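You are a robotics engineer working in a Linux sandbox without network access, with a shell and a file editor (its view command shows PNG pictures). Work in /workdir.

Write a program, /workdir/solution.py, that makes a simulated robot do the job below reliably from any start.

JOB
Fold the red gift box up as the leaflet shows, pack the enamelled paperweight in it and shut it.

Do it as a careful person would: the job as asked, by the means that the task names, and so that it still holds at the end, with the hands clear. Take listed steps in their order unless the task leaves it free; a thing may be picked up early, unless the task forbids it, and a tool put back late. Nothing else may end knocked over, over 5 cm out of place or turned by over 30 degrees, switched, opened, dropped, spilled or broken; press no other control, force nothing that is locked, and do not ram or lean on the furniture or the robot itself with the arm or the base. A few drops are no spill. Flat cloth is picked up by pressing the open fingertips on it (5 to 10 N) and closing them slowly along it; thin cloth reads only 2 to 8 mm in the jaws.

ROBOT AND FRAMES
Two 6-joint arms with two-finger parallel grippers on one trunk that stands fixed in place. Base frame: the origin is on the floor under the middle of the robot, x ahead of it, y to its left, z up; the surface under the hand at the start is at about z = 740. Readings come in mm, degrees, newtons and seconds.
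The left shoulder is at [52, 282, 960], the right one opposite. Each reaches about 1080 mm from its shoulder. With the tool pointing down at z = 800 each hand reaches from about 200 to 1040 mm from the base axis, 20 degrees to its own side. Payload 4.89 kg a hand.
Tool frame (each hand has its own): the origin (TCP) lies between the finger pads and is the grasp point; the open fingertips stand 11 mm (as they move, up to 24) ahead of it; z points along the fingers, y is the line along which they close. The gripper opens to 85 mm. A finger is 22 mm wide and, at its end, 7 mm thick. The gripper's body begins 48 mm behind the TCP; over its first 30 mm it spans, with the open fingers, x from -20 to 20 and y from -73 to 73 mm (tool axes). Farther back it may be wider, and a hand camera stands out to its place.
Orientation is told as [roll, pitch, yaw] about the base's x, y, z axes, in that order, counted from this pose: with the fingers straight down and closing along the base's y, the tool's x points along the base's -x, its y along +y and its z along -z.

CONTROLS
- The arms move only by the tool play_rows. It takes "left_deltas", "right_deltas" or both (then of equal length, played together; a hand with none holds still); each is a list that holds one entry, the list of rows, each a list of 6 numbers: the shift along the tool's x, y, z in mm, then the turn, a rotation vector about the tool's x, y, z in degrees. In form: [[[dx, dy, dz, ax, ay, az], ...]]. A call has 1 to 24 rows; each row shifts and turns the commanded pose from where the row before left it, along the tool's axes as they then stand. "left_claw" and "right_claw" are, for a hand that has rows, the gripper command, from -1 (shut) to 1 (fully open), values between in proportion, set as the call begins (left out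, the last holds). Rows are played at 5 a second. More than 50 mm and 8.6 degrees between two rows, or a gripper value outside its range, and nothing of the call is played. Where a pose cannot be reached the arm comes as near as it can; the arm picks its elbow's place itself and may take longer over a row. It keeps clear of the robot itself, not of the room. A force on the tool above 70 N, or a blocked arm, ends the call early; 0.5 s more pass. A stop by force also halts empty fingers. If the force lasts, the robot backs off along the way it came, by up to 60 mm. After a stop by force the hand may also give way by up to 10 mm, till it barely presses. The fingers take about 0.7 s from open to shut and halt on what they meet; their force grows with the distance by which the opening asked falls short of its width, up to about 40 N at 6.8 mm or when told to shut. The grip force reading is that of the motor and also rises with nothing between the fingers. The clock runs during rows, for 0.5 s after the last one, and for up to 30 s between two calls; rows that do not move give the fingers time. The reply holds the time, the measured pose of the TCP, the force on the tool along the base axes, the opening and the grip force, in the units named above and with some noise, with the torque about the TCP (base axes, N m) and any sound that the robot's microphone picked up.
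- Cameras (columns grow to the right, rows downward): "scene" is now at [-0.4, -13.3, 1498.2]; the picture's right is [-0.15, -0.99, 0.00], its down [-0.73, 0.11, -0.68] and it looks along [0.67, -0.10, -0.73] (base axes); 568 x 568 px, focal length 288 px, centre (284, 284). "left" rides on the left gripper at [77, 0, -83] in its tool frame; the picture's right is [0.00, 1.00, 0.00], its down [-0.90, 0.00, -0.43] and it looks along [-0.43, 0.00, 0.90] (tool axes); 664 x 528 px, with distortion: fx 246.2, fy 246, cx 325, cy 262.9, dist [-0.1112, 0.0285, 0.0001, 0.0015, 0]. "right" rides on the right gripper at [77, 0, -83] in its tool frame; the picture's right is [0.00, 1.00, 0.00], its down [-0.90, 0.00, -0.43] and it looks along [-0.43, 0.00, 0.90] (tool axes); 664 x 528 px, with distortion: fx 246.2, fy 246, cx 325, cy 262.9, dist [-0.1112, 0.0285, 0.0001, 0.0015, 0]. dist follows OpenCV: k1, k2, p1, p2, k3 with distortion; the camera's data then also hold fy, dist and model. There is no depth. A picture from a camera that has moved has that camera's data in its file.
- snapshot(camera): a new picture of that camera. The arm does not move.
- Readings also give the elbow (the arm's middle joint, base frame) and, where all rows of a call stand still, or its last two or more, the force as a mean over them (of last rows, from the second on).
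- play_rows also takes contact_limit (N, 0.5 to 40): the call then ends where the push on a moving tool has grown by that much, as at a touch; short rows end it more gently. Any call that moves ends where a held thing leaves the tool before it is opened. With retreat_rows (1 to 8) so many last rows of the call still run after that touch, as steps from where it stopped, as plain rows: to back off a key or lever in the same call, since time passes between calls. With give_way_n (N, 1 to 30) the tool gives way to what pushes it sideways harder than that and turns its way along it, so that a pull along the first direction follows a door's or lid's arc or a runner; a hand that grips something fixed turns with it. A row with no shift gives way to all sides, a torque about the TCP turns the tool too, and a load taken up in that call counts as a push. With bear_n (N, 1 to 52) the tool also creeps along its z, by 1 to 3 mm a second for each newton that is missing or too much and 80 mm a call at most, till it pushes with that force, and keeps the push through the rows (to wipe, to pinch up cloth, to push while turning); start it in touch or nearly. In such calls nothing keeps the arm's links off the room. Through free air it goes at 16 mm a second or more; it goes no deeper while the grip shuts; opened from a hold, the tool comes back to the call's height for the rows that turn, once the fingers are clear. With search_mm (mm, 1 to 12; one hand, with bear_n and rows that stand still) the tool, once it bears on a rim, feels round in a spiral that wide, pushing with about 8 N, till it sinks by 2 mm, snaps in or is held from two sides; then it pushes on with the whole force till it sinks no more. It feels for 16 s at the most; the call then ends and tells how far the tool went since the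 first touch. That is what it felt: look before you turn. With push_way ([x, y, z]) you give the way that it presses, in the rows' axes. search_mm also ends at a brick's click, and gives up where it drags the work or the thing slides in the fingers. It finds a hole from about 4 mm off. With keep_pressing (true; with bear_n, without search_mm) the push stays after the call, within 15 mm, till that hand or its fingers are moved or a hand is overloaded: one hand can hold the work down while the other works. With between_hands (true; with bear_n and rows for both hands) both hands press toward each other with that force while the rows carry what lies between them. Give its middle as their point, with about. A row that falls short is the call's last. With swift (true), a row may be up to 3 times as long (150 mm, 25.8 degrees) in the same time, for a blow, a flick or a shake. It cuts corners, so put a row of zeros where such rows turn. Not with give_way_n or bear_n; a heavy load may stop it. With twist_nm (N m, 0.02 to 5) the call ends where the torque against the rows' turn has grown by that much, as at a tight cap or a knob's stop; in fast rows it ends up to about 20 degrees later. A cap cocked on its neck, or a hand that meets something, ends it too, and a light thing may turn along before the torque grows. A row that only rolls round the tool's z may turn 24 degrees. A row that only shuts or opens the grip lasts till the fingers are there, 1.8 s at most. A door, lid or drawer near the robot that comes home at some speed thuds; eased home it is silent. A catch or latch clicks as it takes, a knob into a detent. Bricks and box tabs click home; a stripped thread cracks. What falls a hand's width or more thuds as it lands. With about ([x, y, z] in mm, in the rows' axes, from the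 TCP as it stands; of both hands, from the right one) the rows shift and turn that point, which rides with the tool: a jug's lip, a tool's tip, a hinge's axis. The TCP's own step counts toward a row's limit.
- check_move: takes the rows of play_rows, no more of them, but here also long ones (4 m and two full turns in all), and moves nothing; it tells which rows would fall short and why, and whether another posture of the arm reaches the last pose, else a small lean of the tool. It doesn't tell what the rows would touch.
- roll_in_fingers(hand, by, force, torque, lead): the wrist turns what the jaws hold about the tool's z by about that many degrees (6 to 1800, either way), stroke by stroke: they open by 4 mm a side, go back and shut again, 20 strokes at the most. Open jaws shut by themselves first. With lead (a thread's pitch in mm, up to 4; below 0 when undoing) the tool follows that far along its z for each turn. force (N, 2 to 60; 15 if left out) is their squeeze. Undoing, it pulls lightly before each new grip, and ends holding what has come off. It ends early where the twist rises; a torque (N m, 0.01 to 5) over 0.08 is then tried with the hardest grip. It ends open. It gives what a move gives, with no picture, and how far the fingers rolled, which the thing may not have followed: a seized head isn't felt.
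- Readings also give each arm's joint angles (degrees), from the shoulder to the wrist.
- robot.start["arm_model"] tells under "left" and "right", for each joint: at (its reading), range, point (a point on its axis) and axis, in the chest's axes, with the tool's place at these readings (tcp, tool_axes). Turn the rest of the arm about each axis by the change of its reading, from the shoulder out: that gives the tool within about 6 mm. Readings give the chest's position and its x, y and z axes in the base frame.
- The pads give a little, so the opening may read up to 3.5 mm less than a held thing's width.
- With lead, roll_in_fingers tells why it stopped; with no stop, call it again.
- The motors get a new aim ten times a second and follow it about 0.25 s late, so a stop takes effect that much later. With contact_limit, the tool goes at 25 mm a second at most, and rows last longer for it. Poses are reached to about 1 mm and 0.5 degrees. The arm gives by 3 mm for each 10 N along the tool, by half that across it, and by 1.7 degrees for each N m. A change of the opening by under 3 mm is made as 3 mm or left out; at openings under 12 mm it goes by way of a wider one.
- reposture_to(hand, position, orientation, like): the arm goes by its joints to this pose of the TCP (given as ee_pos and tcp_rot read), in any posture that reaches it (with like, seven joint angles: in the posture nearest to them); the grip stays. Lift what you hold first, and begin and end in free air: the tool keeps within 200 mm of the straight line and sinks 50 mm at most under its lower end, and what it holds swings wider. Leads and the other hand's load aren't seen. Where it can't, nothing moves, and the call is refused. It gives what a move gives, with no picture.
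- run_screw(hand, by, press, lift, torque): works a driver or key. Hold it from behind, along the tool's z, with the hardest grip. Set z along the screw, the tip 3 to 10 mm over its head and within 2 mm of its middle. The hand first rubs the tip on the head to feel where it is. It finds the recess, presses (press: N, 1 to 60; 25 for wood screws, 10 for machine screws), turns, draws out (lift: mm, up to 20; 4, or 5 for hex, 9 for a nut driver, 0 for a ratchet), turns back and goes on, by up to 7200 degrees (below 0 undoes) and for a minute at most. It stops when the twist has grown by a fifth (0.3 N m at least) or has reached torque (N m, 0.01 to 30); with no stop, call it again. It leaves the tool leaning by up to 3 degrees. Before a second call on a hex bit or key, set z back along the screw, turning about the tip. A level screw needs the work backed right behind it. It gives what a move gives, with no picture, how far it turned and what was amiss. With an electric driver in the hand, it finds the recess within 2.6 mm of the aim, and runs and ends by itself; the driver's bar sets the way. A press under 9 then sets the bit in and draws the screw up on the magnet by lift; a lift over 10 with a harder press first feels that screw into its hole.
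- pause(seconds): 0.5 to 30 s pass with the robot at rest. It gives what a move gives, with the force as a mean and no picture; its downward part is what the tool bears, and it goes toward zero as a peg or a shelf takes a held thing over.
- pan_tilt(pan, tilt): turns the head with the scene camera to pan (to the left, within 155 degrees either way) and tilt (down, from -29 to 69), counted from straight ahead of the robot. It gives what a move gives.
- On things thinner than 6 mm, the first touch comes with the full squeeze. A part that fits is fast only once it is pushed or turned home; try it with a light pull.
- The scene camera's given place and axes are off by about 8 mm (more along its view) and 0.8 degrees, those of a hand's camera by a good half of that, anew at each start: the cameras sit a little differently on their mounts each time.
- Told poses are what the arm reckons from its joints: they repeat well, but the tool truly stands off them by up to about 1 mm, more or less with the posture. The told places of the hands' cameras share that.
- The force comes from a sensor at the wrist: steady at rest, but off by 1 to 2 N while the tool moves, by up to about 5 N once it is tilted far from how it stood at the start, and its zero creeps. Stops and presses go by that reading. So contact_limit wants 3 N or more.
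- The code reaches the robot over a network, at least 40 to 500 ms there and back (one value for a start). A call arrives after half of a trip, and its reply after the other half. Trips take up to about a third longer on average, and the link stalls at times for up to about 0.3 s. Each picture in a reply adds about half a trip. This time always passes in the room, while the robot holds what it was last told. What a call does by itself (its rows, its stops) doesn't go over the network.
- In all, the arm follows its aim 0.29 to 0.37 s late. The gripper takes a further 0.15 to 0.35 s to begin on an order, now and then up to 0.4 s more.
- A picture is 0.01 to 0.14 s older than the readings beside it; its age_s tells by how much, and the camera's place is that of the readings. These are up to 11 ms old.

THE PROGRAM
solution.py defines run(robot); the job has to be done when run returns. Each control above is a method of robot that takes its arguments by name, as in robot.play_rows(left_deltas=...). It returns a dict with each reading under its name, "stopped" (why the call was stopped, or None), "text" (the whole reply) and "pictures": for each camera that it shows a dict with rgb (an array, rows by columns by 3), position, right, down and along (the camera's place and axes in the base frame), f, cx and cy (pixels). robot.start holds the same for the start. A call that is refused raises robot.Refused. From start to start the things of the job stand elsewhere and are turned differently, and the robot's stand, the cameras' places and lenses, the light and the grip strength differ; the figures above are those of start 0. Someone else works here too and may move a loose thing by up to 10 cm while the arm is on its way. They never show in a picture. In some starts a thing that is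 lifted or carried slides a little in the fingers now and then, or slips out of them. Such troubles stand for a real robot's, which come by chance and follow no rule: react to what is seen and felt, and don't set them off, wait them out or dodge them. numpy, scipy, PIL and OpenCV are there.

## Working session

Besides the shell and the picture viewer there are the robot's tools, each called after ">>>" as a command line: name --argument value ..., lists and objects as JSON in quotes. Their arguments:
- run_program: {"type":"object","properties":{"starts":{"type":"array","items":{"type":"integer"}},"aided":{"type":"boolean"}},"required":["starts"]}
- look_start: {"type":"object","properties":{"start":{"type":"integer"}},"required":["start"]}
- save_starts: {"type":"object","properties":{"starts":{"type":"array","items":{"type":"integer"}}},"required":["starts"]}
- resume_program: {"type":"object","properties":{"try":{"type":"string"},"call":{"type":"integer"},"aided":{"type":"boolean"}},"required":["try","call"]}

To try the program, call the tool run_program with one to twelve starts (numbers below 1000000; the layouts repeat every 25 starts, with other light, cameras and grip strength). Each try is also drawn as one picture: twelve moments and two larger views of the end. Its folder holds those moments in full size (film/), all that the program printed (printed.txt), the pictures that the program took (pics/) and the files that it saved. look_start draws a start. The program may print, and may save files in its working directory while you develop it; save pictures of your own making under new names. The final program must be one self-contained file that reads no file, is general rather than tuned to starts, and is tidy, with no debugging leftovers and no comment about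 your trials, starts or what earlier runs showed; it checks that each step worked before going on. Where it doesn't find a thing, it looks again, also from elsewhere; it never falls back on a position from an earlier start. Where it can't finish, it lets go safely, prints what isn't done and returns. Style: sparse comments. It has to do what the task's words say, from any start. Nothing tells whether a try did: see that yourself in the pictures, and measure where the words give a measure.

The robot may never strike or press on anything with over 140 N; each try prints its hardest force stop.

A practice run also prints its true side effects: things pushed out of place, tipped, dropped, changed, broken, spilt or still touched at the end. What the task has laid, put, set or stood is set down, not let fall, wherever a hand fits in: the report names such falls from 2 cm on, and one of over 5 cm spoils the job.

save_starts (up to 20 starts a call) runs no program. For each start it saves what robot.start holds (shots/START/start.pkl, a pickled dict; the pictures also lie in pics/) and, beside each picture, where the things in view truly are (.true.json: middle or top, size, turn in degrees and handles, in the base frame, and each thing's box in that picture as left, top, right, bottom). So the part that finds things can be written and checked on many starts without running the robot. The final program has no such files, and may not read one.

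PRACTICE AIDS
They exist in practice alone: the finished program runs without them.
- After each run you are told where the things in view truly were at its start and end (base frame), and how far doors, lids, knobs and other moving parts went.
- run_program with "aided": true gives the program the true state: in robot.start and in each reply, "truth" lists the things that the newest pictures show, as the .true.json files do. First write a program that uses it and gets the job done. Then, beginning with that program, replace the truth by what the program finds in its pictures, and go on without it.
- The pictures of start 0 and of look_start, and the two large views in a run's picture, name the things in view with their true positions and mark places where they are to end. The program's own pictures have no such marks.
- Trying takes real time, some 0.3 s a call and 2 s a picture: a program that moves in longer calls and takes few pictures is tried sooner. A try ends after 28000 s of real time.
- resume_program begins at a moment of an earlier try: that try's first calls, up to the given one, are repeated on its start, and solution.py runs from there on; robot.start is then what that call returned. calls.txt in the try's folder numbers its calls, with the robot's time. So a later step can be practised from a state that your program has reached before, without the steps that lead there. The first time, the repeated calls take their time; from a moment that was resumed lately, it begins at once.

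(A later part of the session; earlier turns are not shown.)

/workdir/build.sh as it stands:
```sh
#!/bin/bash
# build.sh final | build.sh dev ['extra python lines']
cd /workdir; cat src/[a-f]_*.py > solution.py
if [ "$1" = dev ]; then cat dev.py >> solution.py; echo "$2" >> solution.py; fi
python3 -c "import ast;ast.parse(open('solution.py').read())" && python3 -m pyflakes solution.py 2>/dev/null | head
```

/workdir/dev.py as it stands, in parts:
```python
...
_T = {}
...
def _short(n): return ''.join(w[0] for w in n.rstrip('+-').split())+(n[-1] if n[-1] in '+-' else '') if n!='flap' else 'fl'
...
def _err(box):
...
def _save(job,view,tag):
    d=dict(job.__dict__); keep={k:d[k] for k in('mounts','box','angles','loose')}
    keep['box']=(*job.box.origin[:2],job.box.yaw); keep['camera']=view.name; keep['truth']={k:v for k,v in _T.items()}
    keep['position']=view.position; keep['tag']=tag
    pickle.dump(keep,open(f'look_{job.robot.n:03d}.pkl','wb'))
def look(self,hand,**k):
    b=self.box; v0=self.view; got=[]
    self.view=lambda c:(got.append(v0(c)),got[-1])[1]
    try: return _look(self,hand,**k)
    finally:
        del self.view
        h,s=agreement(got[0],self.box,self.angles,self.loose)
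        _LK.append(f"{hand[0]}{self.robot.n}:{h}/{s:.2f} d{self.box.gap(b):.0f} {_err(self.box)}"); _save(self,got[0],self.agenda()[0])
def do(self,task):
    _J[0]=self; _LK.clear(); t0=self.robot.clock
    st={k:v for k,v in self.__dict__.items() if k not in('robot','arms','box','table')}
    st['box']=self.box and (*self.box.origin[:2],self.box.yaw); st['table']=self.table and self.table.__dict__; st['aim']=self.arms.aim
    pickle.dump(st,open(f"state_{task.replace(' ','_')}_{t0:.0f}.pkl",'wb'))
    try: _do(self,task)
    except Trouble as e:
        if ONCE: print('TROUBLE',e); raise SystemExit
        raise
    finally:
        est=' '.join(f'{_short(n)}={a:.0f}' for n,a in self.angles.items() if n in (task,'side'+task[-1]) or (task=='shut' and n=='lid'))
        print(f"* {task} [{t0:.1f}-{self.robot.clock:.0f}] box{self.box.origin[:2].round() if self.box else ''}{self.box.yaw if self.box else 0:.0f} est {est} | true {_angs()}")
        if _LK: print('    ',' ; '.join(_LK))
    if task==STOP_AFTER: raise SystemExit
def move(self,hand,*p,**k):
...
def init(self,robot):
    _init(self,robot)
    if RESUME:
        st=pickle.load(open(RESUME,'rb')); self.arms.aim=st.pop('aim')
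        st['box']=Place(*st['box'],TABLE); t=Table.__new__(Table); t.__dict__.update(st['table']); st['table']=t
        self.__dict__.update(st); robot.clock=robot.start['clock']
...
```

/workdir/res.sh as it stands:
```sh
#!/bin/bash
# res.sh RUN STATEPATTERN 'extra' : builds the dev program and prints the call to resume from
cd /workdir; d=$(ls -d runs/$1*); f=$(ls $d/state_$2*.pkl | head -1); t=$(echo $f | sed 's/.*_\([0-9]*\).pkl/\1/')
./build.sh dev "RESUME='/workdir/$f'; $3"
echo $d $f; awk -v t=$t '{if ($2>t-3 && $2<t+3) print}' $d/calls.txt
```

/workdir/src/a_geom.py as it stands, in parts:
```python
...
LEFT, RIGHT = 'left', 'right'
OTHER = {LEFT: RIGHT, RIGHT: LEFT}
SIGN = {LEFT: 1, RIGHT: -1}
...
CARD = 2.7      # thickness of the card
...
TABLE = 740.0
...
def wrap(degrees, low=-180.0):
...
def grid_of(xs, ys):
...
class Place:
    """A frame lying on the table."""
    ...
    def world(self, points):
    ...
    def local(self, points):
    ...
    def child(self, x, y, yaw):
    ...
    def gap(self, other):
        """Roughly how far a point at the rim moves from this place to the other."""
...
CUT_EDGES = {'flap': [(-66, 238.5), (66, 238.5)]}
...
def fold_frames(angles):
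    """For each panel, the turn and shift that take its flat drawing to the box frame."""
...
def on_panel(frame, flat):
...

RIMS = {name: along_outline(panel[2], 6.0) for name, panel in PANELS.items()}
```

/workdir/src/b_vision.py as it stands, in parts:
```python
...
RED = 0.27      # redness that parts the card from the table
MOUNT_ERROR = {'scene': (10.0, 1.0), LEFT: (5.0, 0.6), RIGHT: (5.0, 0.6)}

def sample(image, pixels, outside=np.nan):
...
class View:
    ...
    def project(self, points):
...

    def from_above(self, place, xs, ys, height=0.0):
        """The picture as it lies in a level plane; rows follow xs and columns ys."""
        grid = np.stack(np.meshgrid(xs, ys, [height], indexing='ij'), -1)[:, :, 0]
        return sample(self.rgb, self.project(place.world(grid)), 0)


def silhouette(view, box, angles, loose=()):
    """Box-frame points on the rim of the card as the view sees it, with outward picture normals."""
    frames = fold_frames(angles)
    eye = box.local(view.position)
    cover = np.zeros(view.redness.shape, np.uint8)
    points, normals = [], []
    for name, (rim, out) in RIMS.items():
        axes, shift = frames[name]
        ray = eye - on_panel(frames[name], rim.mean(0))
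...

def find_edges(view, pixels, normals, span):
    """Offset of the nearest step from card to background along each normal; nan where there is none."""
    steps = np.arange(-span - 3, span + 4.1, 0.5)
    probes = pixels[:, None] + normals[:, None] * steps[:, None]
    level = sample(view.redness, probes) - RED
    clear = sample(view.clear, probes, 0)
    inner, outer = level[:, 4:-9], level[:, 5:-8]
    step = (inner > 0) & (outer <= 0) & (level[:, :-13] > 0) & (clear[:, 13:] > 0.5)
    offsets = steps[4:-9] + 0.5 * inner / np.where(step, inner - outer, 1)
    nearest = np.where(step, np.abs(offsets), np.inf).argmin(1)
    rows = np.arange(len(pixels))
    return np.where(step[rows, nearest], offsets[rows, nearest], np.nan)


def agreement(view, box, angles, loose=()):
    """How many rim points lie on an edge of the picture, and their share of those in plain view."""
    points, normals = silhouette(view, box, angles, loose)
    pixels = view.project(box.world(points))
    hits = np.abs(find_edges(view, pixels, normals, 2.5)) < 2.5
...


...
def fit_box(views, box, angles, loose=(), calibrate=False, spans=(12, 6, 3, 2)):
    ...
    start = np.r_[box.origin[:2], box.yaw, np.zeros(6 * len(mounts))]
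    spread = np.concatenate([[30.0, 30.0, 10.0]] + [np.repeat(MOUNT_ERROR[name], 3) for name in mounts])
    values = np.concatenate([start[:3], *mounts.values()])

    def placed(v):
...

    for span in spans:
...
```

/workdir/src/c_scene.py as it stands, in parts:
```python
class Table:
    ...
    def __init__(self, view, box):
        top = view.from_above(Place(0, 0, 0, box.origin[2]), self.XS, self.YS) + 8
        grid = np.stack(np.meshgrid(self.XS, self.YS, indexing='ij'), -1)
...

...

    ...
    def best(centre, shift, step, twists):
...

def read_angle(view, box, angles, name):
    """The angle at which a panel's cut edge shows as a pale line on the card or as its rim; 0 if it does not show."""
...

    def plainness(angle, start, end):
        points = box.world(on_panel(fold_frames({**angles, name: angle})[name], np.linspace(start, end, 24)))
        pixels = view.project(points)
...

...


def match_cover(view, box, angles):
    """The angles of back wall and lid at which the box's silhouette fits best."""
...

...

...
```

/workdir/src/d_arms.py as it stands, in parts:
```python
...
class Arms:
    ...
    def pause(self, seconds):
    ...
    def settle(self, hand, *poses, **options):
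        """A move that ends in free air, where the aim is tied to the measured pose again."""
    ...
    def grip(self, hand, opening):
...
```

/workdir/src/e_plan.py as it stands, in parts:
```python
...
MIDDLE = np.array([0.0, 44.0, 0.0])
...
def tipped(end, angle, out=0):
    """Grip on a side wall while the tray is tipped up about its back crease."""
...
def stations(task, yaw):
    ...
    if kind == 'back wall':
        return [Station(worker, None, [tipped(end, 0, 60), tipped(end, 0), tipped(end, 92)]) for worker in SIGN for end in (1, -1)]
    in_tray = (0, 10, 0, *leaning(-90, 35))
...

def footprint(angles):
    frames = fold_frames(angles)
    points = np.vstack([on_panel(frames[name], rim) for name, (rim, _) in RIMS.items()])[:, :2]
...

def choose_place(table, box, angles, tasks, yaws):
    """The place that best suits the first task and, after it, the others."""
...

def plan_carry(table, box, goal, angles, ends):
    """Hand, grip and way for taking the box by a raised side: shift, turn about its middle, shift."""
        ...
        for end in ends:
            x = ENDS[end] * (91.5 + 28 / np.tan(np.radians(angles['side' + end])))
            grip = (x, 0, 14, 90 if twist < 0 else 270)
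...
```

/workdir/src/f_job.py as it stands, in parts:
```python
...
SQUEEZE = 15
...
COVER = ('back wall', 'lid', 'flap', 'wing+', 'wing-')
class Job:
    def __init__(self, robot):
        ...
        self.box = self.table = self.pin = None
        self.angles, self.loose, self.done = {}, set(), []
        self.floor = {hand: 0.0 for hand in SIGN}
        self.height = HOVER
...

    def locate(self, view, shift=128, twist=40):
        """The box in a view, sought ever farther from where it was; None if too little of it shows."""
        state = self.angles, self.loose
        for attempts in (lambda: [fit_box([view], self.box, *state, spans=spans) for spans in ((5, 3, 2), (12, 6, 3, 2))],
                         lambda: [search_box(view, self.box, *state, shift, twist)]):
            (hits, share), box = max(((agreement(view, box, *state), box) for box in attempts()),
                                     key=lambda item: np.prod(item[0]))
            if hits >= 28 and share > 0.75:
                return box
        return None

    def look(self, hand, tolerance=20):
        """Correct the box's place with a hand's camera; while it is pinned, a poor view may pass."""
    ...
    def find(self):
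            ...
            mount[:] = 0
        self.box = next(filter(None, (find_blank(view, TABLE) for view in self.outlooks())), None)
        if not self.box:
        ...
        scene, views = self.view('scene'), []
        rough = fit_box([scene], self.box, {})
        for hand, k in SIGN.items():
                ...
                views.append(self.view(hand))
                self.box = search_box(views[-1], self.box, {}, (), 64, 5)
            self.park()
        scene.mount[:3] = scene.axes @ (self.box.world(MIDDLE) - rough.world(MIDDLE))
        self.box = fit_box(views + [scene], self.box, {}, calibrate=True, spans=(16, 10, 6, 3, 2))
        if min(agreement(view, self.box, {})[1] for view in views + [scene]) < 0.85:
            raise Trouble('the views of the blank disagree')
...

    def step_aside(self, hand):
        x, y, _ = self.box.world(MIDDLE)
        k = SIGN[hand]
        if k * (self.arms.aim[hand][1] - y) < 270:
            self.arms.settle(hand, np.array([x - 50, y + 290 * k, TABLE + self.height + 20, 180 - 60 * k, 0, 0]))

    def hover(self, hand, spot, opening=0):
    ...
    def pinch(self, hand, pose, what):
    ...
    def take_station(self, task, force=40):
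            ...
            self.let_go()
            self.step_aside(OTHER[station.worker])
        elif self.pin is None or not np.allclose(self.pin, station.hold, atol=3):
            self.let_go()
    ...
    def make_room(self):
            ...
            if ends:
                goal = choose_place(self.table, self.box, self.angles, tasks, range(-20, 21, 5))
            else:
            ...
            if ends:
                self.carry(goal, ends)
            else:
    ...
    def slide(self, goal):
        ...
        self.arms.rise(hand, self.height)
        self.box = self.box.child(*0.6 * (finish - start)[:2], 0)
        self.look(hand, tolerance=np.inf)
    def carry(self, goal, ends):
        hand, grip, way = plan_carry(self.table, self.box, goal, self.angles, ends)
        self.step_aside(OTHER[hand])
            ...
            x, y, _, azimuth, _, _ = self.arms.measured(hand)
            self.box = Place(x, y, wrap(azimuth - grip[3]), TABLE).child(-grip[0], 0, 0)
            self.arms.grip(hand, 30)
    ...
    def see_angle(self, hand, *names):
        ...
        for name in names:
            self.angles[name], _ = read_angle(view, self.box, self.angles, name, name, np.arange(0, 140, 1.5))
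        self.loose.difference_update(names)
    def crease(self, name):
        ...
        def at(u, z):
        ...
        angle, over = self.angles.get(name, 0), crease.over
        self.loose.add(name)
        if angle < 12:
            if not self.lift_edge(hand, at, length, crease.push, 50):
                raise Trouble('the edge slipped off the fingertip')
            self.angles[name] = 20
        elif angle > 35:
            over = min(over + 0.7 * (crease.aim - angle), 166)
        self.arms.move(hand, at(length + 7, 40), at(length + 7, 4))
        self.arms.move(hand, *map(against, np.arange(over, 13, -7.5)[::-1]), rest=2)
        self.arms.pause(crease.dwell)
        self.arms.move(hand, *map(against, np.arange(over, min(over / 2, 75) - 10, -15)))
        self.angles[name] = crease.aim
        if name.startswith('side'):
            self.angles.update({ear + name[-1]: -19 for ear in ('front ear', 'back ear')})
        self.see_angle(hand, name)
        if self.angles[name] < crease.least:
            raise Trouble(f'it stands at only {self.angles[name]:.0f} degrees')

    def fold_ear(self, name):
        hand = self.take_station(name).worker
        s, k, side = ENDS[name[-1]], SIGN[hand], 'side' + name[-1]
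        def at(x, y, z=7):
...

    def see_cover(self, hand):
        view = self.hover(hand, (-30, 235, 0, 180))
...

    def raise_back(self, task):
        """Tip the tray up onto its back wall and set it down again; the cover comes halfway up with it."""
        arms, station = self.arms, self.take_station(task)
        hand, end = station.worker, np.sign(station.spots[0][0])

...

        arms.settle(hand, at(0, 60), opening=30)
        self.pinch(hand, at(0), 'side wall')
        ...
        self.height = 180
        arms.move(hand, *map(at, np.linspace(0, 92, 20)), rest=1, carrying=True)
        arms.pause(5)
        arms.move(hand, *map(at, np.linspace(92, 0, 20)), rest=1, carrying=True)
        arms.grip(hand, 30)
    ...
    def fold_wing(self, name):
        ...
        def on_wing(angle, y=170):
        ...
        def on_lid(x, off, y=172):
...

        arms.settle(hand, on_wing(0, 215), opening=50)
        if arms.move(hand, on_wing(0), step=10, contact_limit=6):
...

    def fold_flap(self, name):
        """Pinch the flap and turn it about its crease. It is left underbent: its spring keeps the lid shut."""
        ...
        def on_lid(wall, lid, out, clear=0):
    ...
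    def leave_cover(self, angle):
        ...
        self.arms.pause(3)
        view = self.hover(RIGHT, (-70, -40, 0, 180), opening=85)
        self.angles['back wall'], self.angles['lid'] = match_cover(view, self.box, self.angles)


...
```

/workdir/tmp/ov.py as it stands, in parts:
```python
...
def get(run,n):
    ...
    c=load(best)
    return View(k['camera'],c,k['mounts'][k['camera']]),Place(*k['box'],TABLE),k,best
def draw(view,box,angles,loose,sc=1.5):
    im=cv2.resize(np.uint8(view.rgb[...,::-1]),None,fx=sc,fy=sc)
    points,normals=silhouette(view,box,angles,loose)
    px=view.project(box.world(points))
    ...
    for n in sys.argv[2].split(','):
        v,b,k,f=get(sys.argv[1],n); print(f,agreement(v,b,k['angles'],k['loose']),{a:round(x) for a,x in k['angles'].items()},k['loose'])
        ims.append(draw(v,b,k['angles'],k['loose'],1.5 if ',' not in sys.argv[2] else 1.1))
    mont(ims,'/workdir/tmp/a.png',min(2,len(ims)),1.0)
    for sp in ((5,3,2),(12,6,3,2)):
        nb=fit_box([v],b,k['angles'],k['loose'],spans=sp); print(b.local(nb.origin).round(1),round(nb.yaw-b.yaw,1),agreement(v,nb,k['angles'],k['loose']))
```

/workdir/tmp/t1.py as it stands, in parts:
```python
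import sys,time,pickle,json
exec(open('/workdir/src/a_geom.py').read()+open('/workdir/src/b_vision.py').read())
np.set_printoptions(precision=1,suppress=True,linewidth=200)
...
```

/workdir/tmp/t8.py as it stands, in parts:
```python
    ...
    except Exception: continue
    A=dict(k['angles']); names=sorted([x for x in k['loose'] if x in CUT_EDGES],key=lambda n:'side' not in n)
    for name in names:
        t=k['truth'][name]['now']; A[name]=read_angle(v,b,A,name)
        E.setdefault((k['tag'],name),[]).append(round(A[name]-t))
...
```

>>> resume_program --try "043_start8" --call 212 --aided true

```text
start 8: the program ran to its end; ended at 453 s after 4 calls; force stops 0; side effects: none; picture: runs/046_start8/film.png
truly, at the start (base frame, mm): red gift box middle [830.0, 138.0, 741.0], turned -15.0 degrees; enamelled paperweight middle [792.0, -258.0, 751.0], turned 105.0 degrees; red gift box inside top [831.0, 140.0, 743.0], turned -15.0 degrees; red gift box left back ear middle [741.0, 242.0, 741.0], turned to 0.0 degrees (shut 90.0, open 0.0); red gift box left side middle [721.0, 168.0, 741.0], turned to 0.0 degrees (shut 90.0, open 0.0); red gift box left lid wing middle [771.0, 313.0, 741.0], turned to 0.0 degrees (shut 90.0, open 0.0); red gift box left front ear middle [700.0, 90.0, 741.0], turned to -0.0 degrees (shut 90.0, open 0.0); red gift box back wall middle [850.0, 214.0, 741.0], turned to -0.0 degrees (shut 90.0, open 0.0); red gift box lid middle [869.0, 285.0, 741.0], turned to -0.0 degrees (shut 90.0, open 0.0); red gift box front wall middle [810.0, 63.0, 741.0], turned to -0.0 degrees (shut 90.0, open 0.0); red gift box lid flap middle [887.0, 351.0, 741.0], turned to 0.0 degrees (shut 90.0, open 0.0); red gift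 box wall top middle [804.0, 39.0, 741.0], turned to -0.0 degrees (shut 90.0, open 0.0)
truly, at the end (base frame, mm): red gift box middle [695.0, 61.0, 741.0], turned -5.0 degrees; enamelled paperweight middle [792.0, -258.0, 751.0], turned 105.0 degrees; red gift box inside top [695.0, 63.0, 743.0], turned -5.0 degrees; red gift box left front ear middle [627.0, 13.0, 763.0], turned to 89.5 degrees (shut 90.0, open 0.0); red gift box wall top middle [691.0, 8.0, 785.0], turned to 84.8 degrees (shut 90.0, open 0.0); red gift box left side middle [604.0, 69.0, 763.0], turned to 90.0 degrees (shut 90.0, open 0.0); red gift box inner wall middle [691.0, 12.0, 764.0], turned to 94.2 degrees (shut 90.0, open 0.0); red gift box front wall middle [691.0, 4.0, 763.0], turned to 89.3 degrees (shut 90.0, open 0.0); red gift box left back ear middle [633.0, 119.0, 763.0], turned to 90.9 degrees (shut 90.0, open 0.0); red gift box right front ear middle [755.0, 3.0, 763.0], turned to 89.5 degrees (shut 90.0, open 0.0); red gift box back wall middle [702.0, 139.0, 742.0], turned to 0.1 degrees (shut 90.0, open 0.0); red gift box right back ear middle [767.0, 108.0, 763.0], turned to 91.4 degrees (shut 90.0, open 0.0); red gift box right side middle [787.0, 54.0, 763.0], turned to 89.7 degrees (shut 90.0, open 0.0); red gift box left lid wing middle [606.0, 223.0, 742.0], turned to 0.4 degrees (shut 90.0, open 0.0); red gift box lid middle [708.0, 212.0, 742.0], turned to -0.0 degrees (shut 90.0, open 0.0); red gift box right lid wing middle [810.0, 206.0, 742.0], turned to 0.4 degrees (shut 90.0, open 0.0)
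truly, parts that move: red gift box left back ear turns from 90 (shut) to 0 (open) degrees: 0 at the start, 0 to 90.9 on the way, 90.9 at the end; red gift box left side turns from 90 (shut) to 0 (open) degrees: 0 at the start, 0 to 90 on the way, 90 at the end; red gift box left lid wing turns from 90 (shut) to 0 (open) degrees: 0 at the start, 0 to 0.4 on the way, 0.4 at the end; red gift box left front ear turns from 90 (shut) to 0 (open) degrees: -0 at the start, -0 to 89.5 on the way, 89.5 at the end; red gift box back wall turns from 90 (shut) to 0 (open) degrees: -0 at the start, -0 to 0.3 on the way, 0.1 at the end; red gift box lid turns from 90 (shut) to 0 (open) degrees: -0 at the start, -0 to -0 on the way, -0 at the end; red gift box front wall turns from 90 (shut) to 0 (open) degrees: -0 at the start, -0 to 89.3 on the way, 89.3 at the end; red gift box lid flap turns from 90 (shut) to 0 (open) degrees: 0 at the start, 0 to 0 on the way, 0 at the end
TROUBLE left hand out of reach, approached as far as the arm can: row 
fw=89 wt=85 iw=94 s+=90 fe+=90 be+=91 s-=90 fe-=90 be-=91
```

```bash
cd /workdir; head -90 runs/046_start8/log.txt | cut -c1-170
```

```text
      @1 l [ -1.1  26.5 112.7] F[1.  0.5 0.6] w0 fw=89 wt=85 iw=94 s+=90 fe+=90 be+=91 s-=90 fe-=90 be-=91 pw[ 792. -258.  751.]
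      @2 r [ -23.1 -249.6  149.9] F[-0.2  0.8  0.3] w0 
      @3 l [ -1.3  26.3 129.2] F[1.5 0.9 1. ] w0 
      @4 l [-75.9 -26.4 130.2] F[-0.6 -0.5  0. ] w0 
TROUBLE left hand out of reach, approached as far as the arm can: row 9 (row 9: the arm would meet the other arm; short by 8.0 mm and 5.0 degrees)
* back wall [444.3-453] box[696.  61.]-5 est  | true fw=89 wt=85 iw=94 s+=90 fe+=90 be+=91 s-=90 fe-=90 be-=91
```

```bash
cd /workdir; python3 - <<'EOF'
s=open('src/f_job.py').read()
s=s.replace('''    def step_aside(self, hand):
        x, y, _ = self.box.world(MIDDLE)
        k = SIGN[hand]
        if k * (self.arms.aim[hand][1] - y) < 270:
            self.arms.settle(hand, np.array([x - 50, y + 290 * k, TABLE + self.height + 20, 180 - 60 * k, 0, 0]))
''','''    def step_aside(self, hand, gap=290):
        x, y, _ = self.box.world(MIDDLE)
        k = SIGN[hand]
        if k * (self.arms.aim[hand][1] - y) < gap - 20:
            self.arms.settle(hand, np.array([max(x - 50, 420), y + gap * k, TABLE + self.height + 20, 180 - 60 * k, 0, 0]))
''')
s=s.replace("            self.step_aside(OTHER[station.worker])\n","            self.step_aside(OTHER[station.worker], 450)\n")
open('src/f_job.py','w').write(s)
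EOF
./res.sh 043_start8 wing+ "STOP_AFTER='flap'; ONCE=True" >/dev/null
```

```text
(no output)
```

>>> resume_program --try "043_start8" --call 212 --aided true

```text
start 8: the program ran to its end; ended at 546 s after 45 calls; force stops 0; side effects: gift is still touched; picture: runs/047_start8/film.png
truly, at the start (base frame, mm): red gift box middle [830.0, 138.0, 741.0], turned -15.0 degrees; enamelled paperweight middle [792.0, -258.0, 751.0], turned 105.0 degrees; red gift box inside top [831.0, 140.0, 743.0], turned -15.0 degrees; red gift box left back ear middle [741.0, 242.0, 741.0], turned to 0.0 degrees (shut 90.0, open 0.0); red gift box left side middle [721.0, 168.0, 741.0], turned to 0.0 degrees (shut 90.0, open 0.0); red gift box left lid wing middle [771.0, 313.0, 741.0], turned to 0.0 degrees (shut 90.0, open 0.0); red gift box left front ear middle [700.0, 90.0, 741.0], turned to -0.0 degrees (shut 90.0, open 0.0); red gift box back wall middle [850.0, 214.0, 741.0], turned to -0.0 degrees (shut 90.0, open 0.0); red gift box lid middle [869.0, 285.0, 741.0], turned to -0.0 degrees (shut 90.0, open 0.0); red gift box front wall middle [810.0, 63.0, 741.0], turned to -0.0 degrees (shut 90.0, open 0.0); red gift box lid flap middle [887.0, 351.0, 741.0], turned to 0.0 degrees (shut 90.0, open 0.0); red gift box wall top middle [804.0, 39.0, 741.0], turned to -0.0 degrees (shut 90.0, open 0.0)
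truly, at the end (base frame, mm): red gift box middle [693.0, 61.0, 741.0], turned 2.0 degrees; enamelled paperweight middle [792.0, -258.0, 751.0], turned 105.0 degrees; red gift box inside top [693.0, 63.0, 743.0], turned 2.0 degrees; red gift box inner wall middle [695.0, 12.0, 764.0], turned to 94.2 degrees (shut 90.0, open 0.0); red gift box wall top middle [695.0, 8.0, 785.0], turned to 84.8 degrees (shut 90.0, open 0.0); red gift box front wall middle [695.0, 5.0, 763.0], turned to 89.3 degrees (shut 90.0, open 0.0); red gift box back wall middle [690.0, 134.0, 756.0], turned to 43.3 degrees (shut 90.0, open 0.0); red gift box right front ear middle [760.0, 11.0, 763.0], turned to 89.5 degrees (shut 90.0, open 0.0); red gift box left front ear middle [631.0, 5.0, 763.0], turned to 89.5 degrees (shut 90.0, open 0.0); red gift box right back ear middle [758.0, 117.0, 763.0], turned to 90.5 degrees (shut 90.0, open 0.0); red gift box left back ear middle [624.0, 112.0, 763.0], turned to 90.0 degrees (shut 90.0, open 0.0); red gift box right side middle [785.0, 65.0, 763.0], turned to 89.6 degrees (shut 90.0, open 0.0); red gift box left side middle [602.0, 58.0, 763.0], turned to 90.0 degrees (shut 90.0, open 0.0); red gift box lid flap middle [686.0, 237.0, 853.0], turned to 0.1 degrees (shut 90.0, open 0.0); red gift box right lid wing middle [783.0, 183.0, 817.0], turned to 59.3 degrees (shut 90.0, open 0.0); red gift box lid middle [688.0, 187.0, 806.0], turned to -0.1 degrees (shut 90.0, open 0.0)
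truly, parts that move: red gift box left back ear turns from 90 (shut) to 0 (open) degrees: 0 at the start, 0 to 90.9 on the way, 90 at the end; red gift box left side turns from 90 (shut) to 0 (open) degrees: 0 at the start, 0 to 90.1 on the way, 90 at the end; red gift box left lid wing turns from 90 (shut) to 0 (open) degrees: 0 at the start, 0 to 0.4 on the way, 0.4 at the end; red gift box left front ear turns from 90 (shut) to 0 (open) degrees: -0 at the start, -0 to 89.5 on the way, 89.5 at the end; red gift box back wall turns from 90 (shut) to 0 (open) degrees: -0 at the start, -0 to 85.4 on the way, 43.3 at the end; red gift box lid turns from 90 (shut) to 0 (open) degrees: -0 at the start, -0.7 to 2.8 on the way, -0.1 at the end; red gift box front wall turns from 90 (shut) to 0 (open) degrees: -0 at the start, -0 to 89.3 on the way, 89.3 at the end; red gift box lid flap turns from 90 (shut) to 0 (open) degrees: 0 at the start, 0 to 0.1 on the way, 0.1 at the end
TROUBLE the box has moved
fw=89 wt=85 iw=94 bw=43 s+=90 fe+=90 be+=90 w+=59 s-=90 fe-=90 be-=90
```

```bash
cd /workdir; head -90 runs/047_start8/log.txt | cut -c1-170
```

```text
      @1 l [ -1.1  26.5 112.7] F[1.  0.5 0.6] w0 fw=89 wt=85 iw=94 s+=90 fe+=90 be+=91 s-=90 fe-=90 be-=91 pw[ 792. -258.  751.]
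      @2 r [  -9.1 -408.7  150.5] F[-0.2  0.4 -0.2] w0 
      @3 l [ -1.1  26.7 129.7] F[1.6 1.2 0.9] w0 
      @4 l [-91.2 -36.9 130.7] F[-0.9 -0.6 -0.7] w0 
      @6 l [-92.1 -37.3  58. ] F[-1.4 -0.3 -0.7] w30 
      @7 l [-90.9   5.   17.5] F[-1.3 -1.1 -0.3] w30 
      @8 l [-91.    5.   17.5] F[-1.8 -0.9 -0.4] w3 
      @9 l [-90.5  73.8  57.7] F[-0.4  2.   9.3] w3 bw=85
      @11 l [-90.7   5.3  19.2] F[-1.1  1.6  3.9] w3 bw=41
      @12 l [-90.6   5.1  19.4] F[-1.3 -0.3 -0.4] w30 bw=39
      @13 l [-91.5 -43.3  66. ] F[-1.7 -0.4 -1.3] w30 
      @14 l [-91.6 -43.7 180.4] F[-1.2 -0.4 -1.1] w30 
      @15 l [-28.9 234.5 180.2] F[ 0.7 -0.5  0.6] w0 
* back wall [444.3-486] box[696.  61.]-6 est bw=42 | true fw=89 wt=85 iw=94 bw=39 s+=90 fe+=90 be+=90 s-=90 fe-=90 be-=90
     l5:142/0.91 d4 err[ 0.3 -3.9]-0.2 ; l16:73/1.00 d6 err[ 0.1 -0. ]-0.8
      @17 r [  -4.  -408.8  180.8] F[ 0.  -0.1  0.3] w0 
      @18 l [-81.4 327.3 200.3] F[ 0.5 -0.5  0.2] w0 
      @19 r [ -0.8  10.4 181.2] F[-0.3  0.4  0.1] w0 
      @21 r [-0.1  9.4 59.2] F[-0.5  0.8  0. ] w0 
      @22 r [ 0.1  9.2 16.1] F[-0.1  0.6  0.1] w0 
      @23 r [ 0.3 10.4 10.4] F[0.3 1.2 3.8] w0 
      @24 r [ 0.7 10.3  9.8] F[-8.4 -1.7 36.5] w0 
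      @25 r [ 0.7 10.3  9.8] F[-4.   0.9 38.9] w0 
      @26 l [134.8 177.9 178.5] F[1.1 1.9 2.1] w0 
      @28 l [110.4 178.6 103. ] F[1.4 1.9 1.8] w50 
      @29 l [110.8 143.4  74. ] F[0.9 1.7 2.2] w50 
      @30 l [110.5 143.1  74.4] F[1.5 1.6 1.9] w6 
      @32 l [ 71.7 132.1  90.2] F[0.2 3.3 5.1] w9 bw=34 l=3 w+=105
   STOP stopped in row 15 (left hand): the held thing left the tool; the commanded pose is now the measured one
      @34 l [ 97.6 129.6  91.2] F[1.  0.4 0.9] w6 bw=38 l=-0 w+=55
      @35 l [ 98.  129.5  91. ] F[1.2 0.8 0.9] w24 
      @36 l [ 97.8 172.2 126.1] F[1.  0.7 1.2] w24 
      @37 l [129.9 142.4  78.3] F[0.8 1.7 2.4] w32 
      @38 l [ 91.  142.1  79.4] F[5.5 1.9 1.4] w32 bw=35 w+=94
      @39 l [ 89.1 139.8  85.2] F[10.5  4.   3.2] w23 bw=40
      @40 l [ 68.  144.1  88.9] F[18.3 11.7  8.5] w23 bw=42 w+=101
      @41 l [ 66.5 146.4  85.6] F[14.6 10.8  9.1] w14 w+=103
      @43 l [ 66.4 131.9  92.1] F[1.  1.3 1.8] w70 w+=59
      @44 l [ 66.5 200.2 147.3] F[1.7 0.9 1.9] w70 
TROUBLE the box has moved
* wing+ [485.9-546] box[695.  65.]1 est s+=90 w+=90 | true fw=89 wt=85 iw=94 bw=43 s+=90 fe+=90 be+=90 w+=59 s-=90 fe-=90 be-=90
     r20:57/0.90 d2 err[0.1 1.1]-0.6 ; l27:42/0.78 d7 err[3.8 4.1]-1.4 ; l45:87/0.81 d21 err[2.3 3.6]-1.2
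```

```bash
cd /workdir; python3 tmp/ov.py 047 5,16,20,27
```

```text
/workdir/runs/047_start8/pics/258_left.png (np.int64(142), np.float64(0.9102564102564102)) {'side-': 90, 'front ear-': 90, 'back ear-': 92, 'side+': 90, 'front ear+': 90, 'back ear+': 132, 'front wall': 90, 'wall top': 88, 'inner wall': 92} set()
/workdir/runs/047_start8/pics/270_left.png (np.int64(73), np.float64(1.0)) {'side-': 90, 'front ear-': 90, 'back ear-': 92, 'side+': 90, 'front ear+': 90, 'back ear+': 132, 'front wall': 90, 'wall top': 88, 'inner wall': 92, 'back wall': 45, 'lid': 0} {'wing-', 'lid', 'wing+', 'flap', 'back wall'}
/workdir/runs/047_start8/pics/274_right.png (np.int64(57), np.float64(0.9047619047619048)) {'side-': 90, 'front ear-': 90, 'back ear-': 92, 'side+': 90, 'front ear+': 90, 'back ear+': 132, 'front wall': 90, 'wall top': 88, 'inner wall': 92, 'back wall': 42, 'lid': -3} {'wing-', 'lid', 'wing+', 'flap', 'back wall'}
/workdir/runs/047_start8/pics/282_left.png (np.int64(42), np.float64(0.7777777777777778)) {'side-': 90, 'front ear-': 90, 'back ear-': 92, 'side+': 90, 'front ear+': 90, 'back ear+': 132, 'front wall': 90, 'wall top': 88, 'inner wall': 92, 'back wall': 42, 'lid': -3} {'wing-', 'lid', 'wing+', 'flap', 'back wall'}
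[-0.1  0.2  0. ] 0.5 (np.int64(41), np.float64(0.7884615384615384))
[0.  0.1 0. ] 0.4 (np.int64(41), np.float64(0.7884615384615384))
```

View /workdir/tmp/a.png

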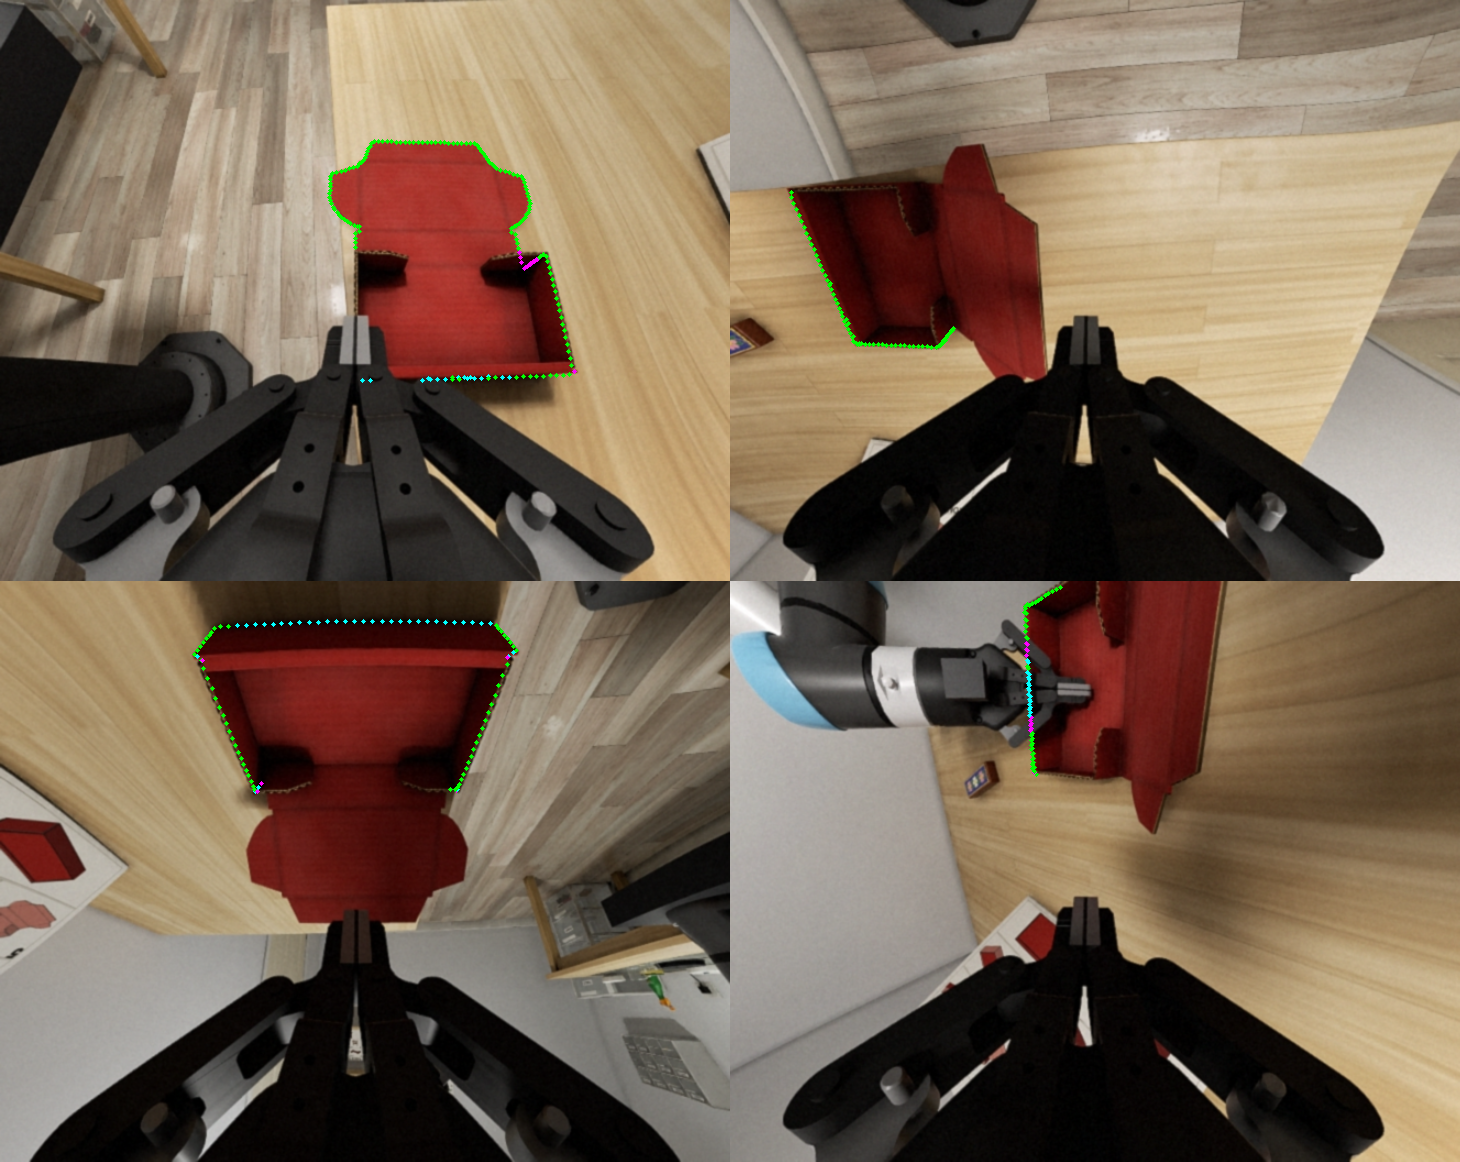

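```bash
cd /workdir; python3 tmp/ov.py 047 45 >/dev/null; python3 - <<'EOF'
import re
s=open('src/a_geom.py').read()
s=s.replace('''RIMS = {name''','''class Box(Place):
    """The box's place and hinge angles; loose panels are those whose angle is not known."""

    def __init__(self, x, y, yaw, angles=(), loose=()):
        super().__init__(x, y, wrap(yaw), TABLE)
        self.angles, self.loose = dict(angles), set(loose)

    def moved(self, place):
        return Box(*place.origin[:2], place.yaw, self.angles, self.loose)

    def bent(self, angles):
        return Box(*self.origin[:2], self.yaw, {**self.angles, **angles}, self.loose)


RIMS = {name''')
open('src/a_geom.py','w').write(s)

s=open('src/b_vision.py').read()
s=s[:s.index('def silhouette')]+'''def silhouette(view, box):
    """Box-frame points on the card's rim as the view sees it, their picture normals, and how they follow the cover."""
    frames = fold_frames(box.angles)
    swayed = [fold_frames({**box.angles, hinge: box.angles.get(hinge, 0) + 1}) for hinge in SWAYING]
    eye = box.local(view.position)
    cover = np.zeros(view.redness.shape, np.uint8)
    parts = []
    for name, (rim, out) in RIMS.items():
        axes, middles = frames[name][0], on_panel(frames[name], rim)
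        ray = eye - middles.mean(0)
        facing, scale = ray @ axes[:, 2] / np.linalg.norm(ray), view.focal[0] / np.linalg.norm(ray)
        spots = middles + axes[:, 2] * np.sign(facing) * CARD / 2
        pixels = view.project(box.world(spots))
        cv2.fillPoly(cover, [np.int32(np.round(pixels))], 1)
        if name in CUT_EDGES and abs(facing) < 0.12:
            cv2.polylines(cover, [np.int32(np.round(pixels))], True, 1, int(3 * CARD * scale) + 1)
        way = view.project(box.world(spots + out[:, ::-1] * [-1, 1] @ axes[:, :2].T)) - pixels
        size = np.linalg.norm(way, axis=1, keepdims=True) + 1e-9
        across = way[:, ::-1] * [1, -1] / size
        beyond = view.project(box.world(spots + out @ axes[:, :2].T)) - pixels
        parts.append((spots, across * np.sign((across * beyond).sum(1, keepdims=True)),
                      np.stack([on_panel(other[name], rim) - middles for other in swayed], -1),
                      (size[:, 0] > 0.3 * scale) & (name not in box.loose)))
    points, normals, sway, plain = map(np.concatenate, zip(*parts))
    probes = view.project(box.world(points))[:, None] + normals[:, None] * np.array([[2.0], [4.5]])
    keep = plain & (sample(np.float32(cover), probes).max(1) < 0.5)
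    return points[keep], normals[keep], sway[keep]


'''+s[s.index('def find_edges'):s.index('def agreement')]+'''def agreement(view, box):
    """How many rim points lie on an edge of the picture, and their share of those in plain view."""
    points, normals, _ = silhouette(view, box)
    pixels = view.project(box.world(points))
    hits = np.abs(find_edges(view, pixels, normals, 2.5)) < 2.5
    misses = (sample(view.clear, pixels - 3 * normals, 0) > 0.5) | (sample(view.redness, pixels + 4 * normals) > RED)
    return hits.sum(), hits.sum() / max((hits | misses).sum(), 1)


def best_fit(view, boxes):
    return max(boxes, key=lambda box: np.prod(agreement(view, box)))


def fit_box(views, box, calibrate=False, spans=(12, 6, 3, 2)):
    """Align the box and its raised cover with the views; with calibrate, the cameras' mounts are fitted too."""
    mounts = {view.name: view.mount for view in views} if calibrate else {}
    start = np.r_[box.origin[:2], box.yaw, [box.angles.get(hinge, 0) for hinge in SWAYING], np.zeros(6 * len(mounts))]
    spread = np.concatenate([[10, 10, 4], [4 if hinge in box.angles else 1e-3 for hinge in SWAYING]]
                            + [np.repeat(MOUNT_ERROR[name], 3) for name in mounts]) * (3 if calibrate else 1)
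    values = np.concatenate([start[:5], *mounts.values()])

    def placed(v):
        for k, mount in enumerate(mounts.values()):
            mount[:] = v[5 + 6 * k:11 + 6 * k]
        return Box(*v[:3], {**box.angles, **{h: a for h, a in zip(SWAYING, v[3:5]) if h in box.angles}}, box.loose)

    for span in spans:
        now, matches = placed(values), []
        for view in views:
            points, normals, sway = silhouette(view, now)
            pixels = view.project(now.world(points))
            offsets = find_edges(view, pixels, normals, span)
            ok = np.isfinite(offsets)
            scale = 1 / np.hypot(1, np.minimum(points[ok, 2] / 45, 1)) / (span / 4)
            matches.append((view, (points - sway @ values[3:5])[ok], sway[ok], normals[ok],
                            (pixels * normals).sum(1)[ok] + offsets[ok], scale))

        def errors(v):
            trial = placed(v)
            gaps = np.concatenate([((view.project(trial.world(points + sway @ v[3:5])) * normals).sum(1) - aim) * scale
                                   for view, points, sway, normals, aim, scale in matches])
            return np.r_[gaps / (1 + gaps ** 2 / 2) ** 0.3, (v - start) / spread]

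        values = least_squares(errors, values, x_scale=spread, max_nfev=12).x
    return placed(values)


def search_box(view, near, shift, twist):
    """The best-fitting box within a shift and a twist of near."""
    frames = fold_frames(near.angles)
    spots = np.vstack([on_panel(frames[name], 0.85 * rim[::3] + 0.15 * rim.mean(0))
                       for name, (rim, _) in RIMS.items() if name not in near.loose])
    evidence = cv2.GaussianBlur(view.evidence, (0, 0), 1.5)
    reach = np.arange(-shift, shift + 1, 8.0)
    shifts = np.pad(grid_of(reach, reach), ((0, 0), (0, 1)))
    found = []
    for turned in (near.child(0, 0, yaw) for yaw in np.arange(-twist, twist + 1, 5.0)):
        scores = sample(evidence, view.project(turned.world(spots) + shifts[:, None]), 0).mean(1)
        found.append((scores.max(), Box(*(near.origin + shifts[scores.argmax()])[:2], turned.yaw, near.angles, near.loose)))
    boxes = [box for _, box in sorted(found, key=lambda item: -item[0])]
    rivals = [box for box in boxes if abs(wrap(box.yaw - boxes[0].yaw)) > 30]
    return best_fit(view, [fit_box([view], box) for box in boxes[:1] + rivals[:1]])


def match_cover(view, box):
    """The box with back wall and lid at whatever angles fit its silhouette best."""
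    def overlap(trial):
        frames, cover = fold_frames(trial.angles), np.zeros(view.redness.shape, np.uint8)
        for name, (rim, _) in RIMS.items():
            cv2.fillPoly(cover, [np.int32(np.round(view.project(box.world(on_panel(frames[name], rim)))))], 1)
        return view.evidence[cover > 0].sum()

    trials = [box.bent(dict(zip(SWAYING, pair))) for pair in grid_of(np.arange(0, 91, 10), np.arange(0, 91, 10))]
    return best_fit(view, [fit_box([view], trial) for trial in sorted(trials, key=overlap)[-3:]])


def find_blank(view):
    """The flat blank anywhere on the table, or None."""
    xs, ys = np.arange(150, 1200, 4.0), np.arange(-650, 650, 4.0)
    top = view.from_above(xs, ys, CARD)
    red = np.uint8((top[..., 0] - top[..., 1]) / (top[..., 0] + top[..., 1] + 20) > RED)
    red = cv2.morphologyEx(red, cv2.MORPH_OPEN, np.ones((5, 5), np.uint8))
    _, _, stats, middles = cv2.connectedComponentsWithStats(red)
    for blob in 1 + np.argsort(-stats[1:, cv2.CC_STAT_AREA])[:2]:
        box = search_box(view, Box(xs[0] + 4 * middles[blob, 1], ys[0] + 4 * middles[blob, 0], 0), 88, 180)
        hits, share = agreement(view, box)
        if hits > 90 and share > 0.7:
            return box
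    return None
'''
s=s.replace('''    def from_above(self, place, xs, ys, height=0.0):''','''    def from_above(self, xs, ys, height=0.0):''')
s=s.replace("np.meshgrid(xs, ys, [height], indexing","np.meshgrid(xs, ys, [TABLE + height], indexing").replace("self.project(place.world(grid)), 0)","self.project(grid), 0)")
s=s.replace("MOUNT_ERROR = {","SWAYING = ('back wall', 'lid')\nMOUNT_ERROR = {")
s=s.replace("""for name in mounts]) * (3 if calibrate else 1)""","""for name in mounts])""").replace("[[10, 10, 4], [4 if","[[30, 30, 10], [4 if")
open('src/b_vision.py','w').write(s)

s=open('src/c_scene.py').read()
s=s.replace("view.from_above(Place(0, 0, 0, box.origin[2]), self.XS, self.YS)","view.from_above(self.XS, self.YS)")
s=s[:s.index('def match_cover')].rstrip()+'\n'
s=s.replace("def read_angle(view, box, angles, name)","def read_angle(view, box, name)").replace("fold_frames({**angles, name: angle})","fold_frames({**box.angles, name: angle})")
open('src/c_scene.py','w').write(s)

s=open('src/e_plan.py').read()
s=s.replace("def choose_place(table, box, angles, tasks","def choose_place(table, box, tasks").replace("def plan_carry(table, box, goal, angles, ends)","def plan_carry(table, box, goal, ends)")
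s=s.replace("footprint(angles)\n    f","footprint(box.angles)\n    f").replace("np.radians(angles['side' + end])","np.radians(box.angles['side' + end])")
s=s.replace("[tipped(end, 0, 60), tipped(end, 0), tipped(end, 92)]","[(0, -20, 0, 90), tipped(end, 0), tipped(end, 97)]")
open('src/e_plan.py','w').write(s)

s=open('src/f_job.py').read()
s=s.replace("        self.angles, self.loose, self.done = {}, set(), []\n","        self.done = []\n")
a=s.index("    def locate(self"); b=s.index("    def look(self")
s=s[:a]+'''    def locate(self, view, shift=128, twist=40):
        """The box in a view, sought ever farther from where it was; None if too little of it shows."""
        for attempt in (lambda: best_fit(view, [fit_box([view], self.box, spans=(5, 3, 2)), fit_box([view], self.box)]),
                        lambda: search_box(view, self.box, shift, twist)):
            box = attempt()
            hits, share = agreement(view, box)
            if hits >= 28 and share > 0.75:
                return box
        return None

'''+s[b:]
s=s.replace("find_blank(view, TABLE)","find_blank(view)").replace("fit_box([scene], self.box, {})","fit_box([scene], self.box)").replace("self.box, {}, (), 64, 5)","self.box, 64, 5)").replace("self.box, {}, calibrate","self.box, calibrate").replace("agreement(view, self.box, {})","agreement(view, self.box)")
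s=s.replace("self.table, self.box, self.angles, tasks","self.table, self.box, tasks").replace("goal, self.angles, ends","goal, ends")
s=s.replace("self.box = self.box.child(*0.6 * (finish - start)[:2], 0)","self.box = self.box.moved(self.box.child(*0.6 * (finish - start)[:2], 0))")
s=s.replace("self.box = Place(x, y, wrap(azimuth - grip[3]), TABLE).child(-grip[0], 0, 0)","self.box = self.box.moved(Place(x, y, azimuth - grip[3], TABLE).child(-grip[0], 0, 0))")
s=s.replace("self.angles[name], _ = read_angle(view, self.box, self.angles, name, name, np.arange(0, 140, 1.5))","self.angles[name] = read_angle(view, self.box, name)")
a=s.index("    def see_cover"); b=s.index("    def raise_back")
s=s[:a]+'''    def see_cover(self, hand, spot=(-30, 235, 0, 180), opening=0):
        """Find how back wall and lid have come to rest."""
        self.loose.update(COVER)
        view = self.hover(hand, spot, opening)
        self.loose.difference_update(COVER)
        self.box = match_cover(view, self.box)

'''+s[b:]
s=s.replace('''        view = self.hover(RIGHT, (-70, -40, 0, 180), opening=85)
        self.angles['back wall'], self.angles['lid'] = match_cover(view, self.box, self.angles)
''','''        self.see_cover(RIGHT, (-70, -40, 0, 180), 85)
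''')
s=s.replace("np.sign(station.spots[0][0])","np.sign(station.spots[1][0])").replace("np.linspace(0, 92, 20)","np.linspace(0, 97, 20)").replace("np.linspace(92, 0, 20)","np.linspace(97, 0, 20)")
s=s.replace("        arms.settle(hand, at(0, 60), opening=30)","        arms.settle(hand, at(0, 110), at(0, 60), opening=30)")
a=s.index("        arms.settle(hand, on_wing(0, 215)"); b=s.index("    def fold_flap")
s=s[:a]+'''        self.loose.add(name)
        arms.settle(hand, on_wing(0, 215), opening=50)
        self.pinch(hand, on_wing(0), 'wing')
        arms.move(hand, *map(on_wing, range(0, 129, 8)), rest=5)
        arms.move(hand, *map(on_wing, range(120, 63, -8)))
        arms.grip(hand, 24)
        arms.move(hand, on_wing(64, 225))
        arms.settle(hand, on_lid(130, -2, 225), on_lid(130, -2), opening=40)
        arms.move(hand, on_lid(86, -2), step=8, rest=1)
        arms.grip(hand, 20)
        arms.move(hand, on_lid(80, 8.5), on_lid(62, 8.5), step=5, rest=1)
        arms.move(hand, on_lid(62, 6), step=2, opening=SQUEEZE, rest=3)
        arms.pause(3)
        arms.move(hand, on_lid(66, 20), step=5, opening=70, rest=2)
        arms.move(hand, on_lid(66, 20, 260))
        self.angles[name] = 90
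        self.look(hand)
        self.loose.discard(name)

'''+s[b:]
s=s.replace("self.angles","self.box.angles").replace("self.loose","self.box.loose")
open('src/f_job.py','w').write(s)

s=open('dev.py').read()
s=s.replace("keep={k:d[k] for k in('mounts','box','angles','loose')}","keep=dict(mounts=job.mounts,angles=job.box.angles,loose=job.box.loose)")
s=s.replace("agreement(got[0],self.box,self.angles,self.loose)","agreement(got[0],self.box)")
s=s.replace("d{self.box.gap(b):.0f} {_err(self.box)}\")","d{self.box.gap(b):.0f} {_err(self.box)}\"+''.join(f\" {_short(n)}{self.box.angles[n]-_T[n]['now']:+.0f}\" for n in SWAYING if n in self.box.angles and n in _T))")
s=s.replace("    st['box']=self.box and","    if self.box: st['angles'],st['loose']=self.box.angles,self.box.loose\n    st['box']=self.box and")
s=s.replace("for n,a in self.angles.items()","for n,a in (self.box.angles if self.box else {}).items()").replace("(task=='shut' and n=='lid')","(task in('shut','flap') and n in SWAYING)")
s=s.replace("st['box']=Place(*st['box'],TABLE)","st['box']=Box(*st['box'],st.pop('angles'),st.pop('loose'))")
open('dev.py','w').write(s)
s=open('tmp/ov.py').read()
s=s.replace("Place(*k['box'],TABLE)","Box(*k['box'],k['angles'],k['loose'])").replace("def draw(view,box,angles,loose,sc=1.5)","def draw(view,box,sc=1.5)").replace("points,normals=silhouette(view,box,angles,loose)","points,normals,_=silhouette(view,box)").replace(",k['angles'],k['loose'])),k,best","XX").replace("agreement(v,b,k['angles'],k['loose'])","agreement(v,b)").replace("draw(v,b,k['angles'],k['loose'],","draw(v,b,").replace("fit_box([v],b,k['angles'],k['loose'],","fit_box([v],b,").replace("agreement(v,nb,k['angles'],k['loose'])","agreement(v,nb)")
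open('tmp/ov.py','w').write(s)
s=open('tmp/t8.py').read()
s=s.replace("A=dict(k['angles']);","A=b.angles;").replace("read_angle(v,b,A,name)","read_angle(v,b,name)")
open('tmp/t8.py','w').write(s)
EOF
cp tmp/a.png tmp/b.png; ./res.sh 043_start8 wing+ "STOP_AFTER='flap'; ONCE=True"; python3 tmp/ov.py 047 16,20
```

```text
runs/043_start8 runs/043_start8/state_wing+_444.pkl
209 441.6 s play_rows
210 442.7 s play_rows
211 444.2 s play_rows
212 444.3 s snapshot
213 446.3 s play_rows
/workdir/runs/047_start8/pics/270_left.png (np.int64(73), np.float64(1.0)) {'side-': 90, 'front ear-': 90, 'back ear-': 92, 'side+': 90, 'front ear+': 90, 'back ear+': 132, 'front wall': 90, 'wall top': 88, 'inner wall': 92, 'back wall': 45, 'lid': 0} {'flap', 'wing-', 'back wall', 'lid', 'wing+'}
/workdir/runs/047_start8/pics/274_right.png (np.int64(57), np.float64(0.9047619047619048)) {'side-': 90, 'front ear-': 90, 'back ear-': 92, 'side+': 90, 'front ear+': 90, 'back ear+': 132, 'front wall': 90, 'wall top': 88, 'inner wall': 92, 'back wall': 42, 'lid': -3} {'flap', 'wing-', 'back wall', 'lid', 'wing+'}
[0. 0. 0.] 0.0 (np.int64(56), np.float64(0.9032258064516129))
[-0. -0.  0.] -0.0 (np.int64(57), np.float64(0.9047619047619048))
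```

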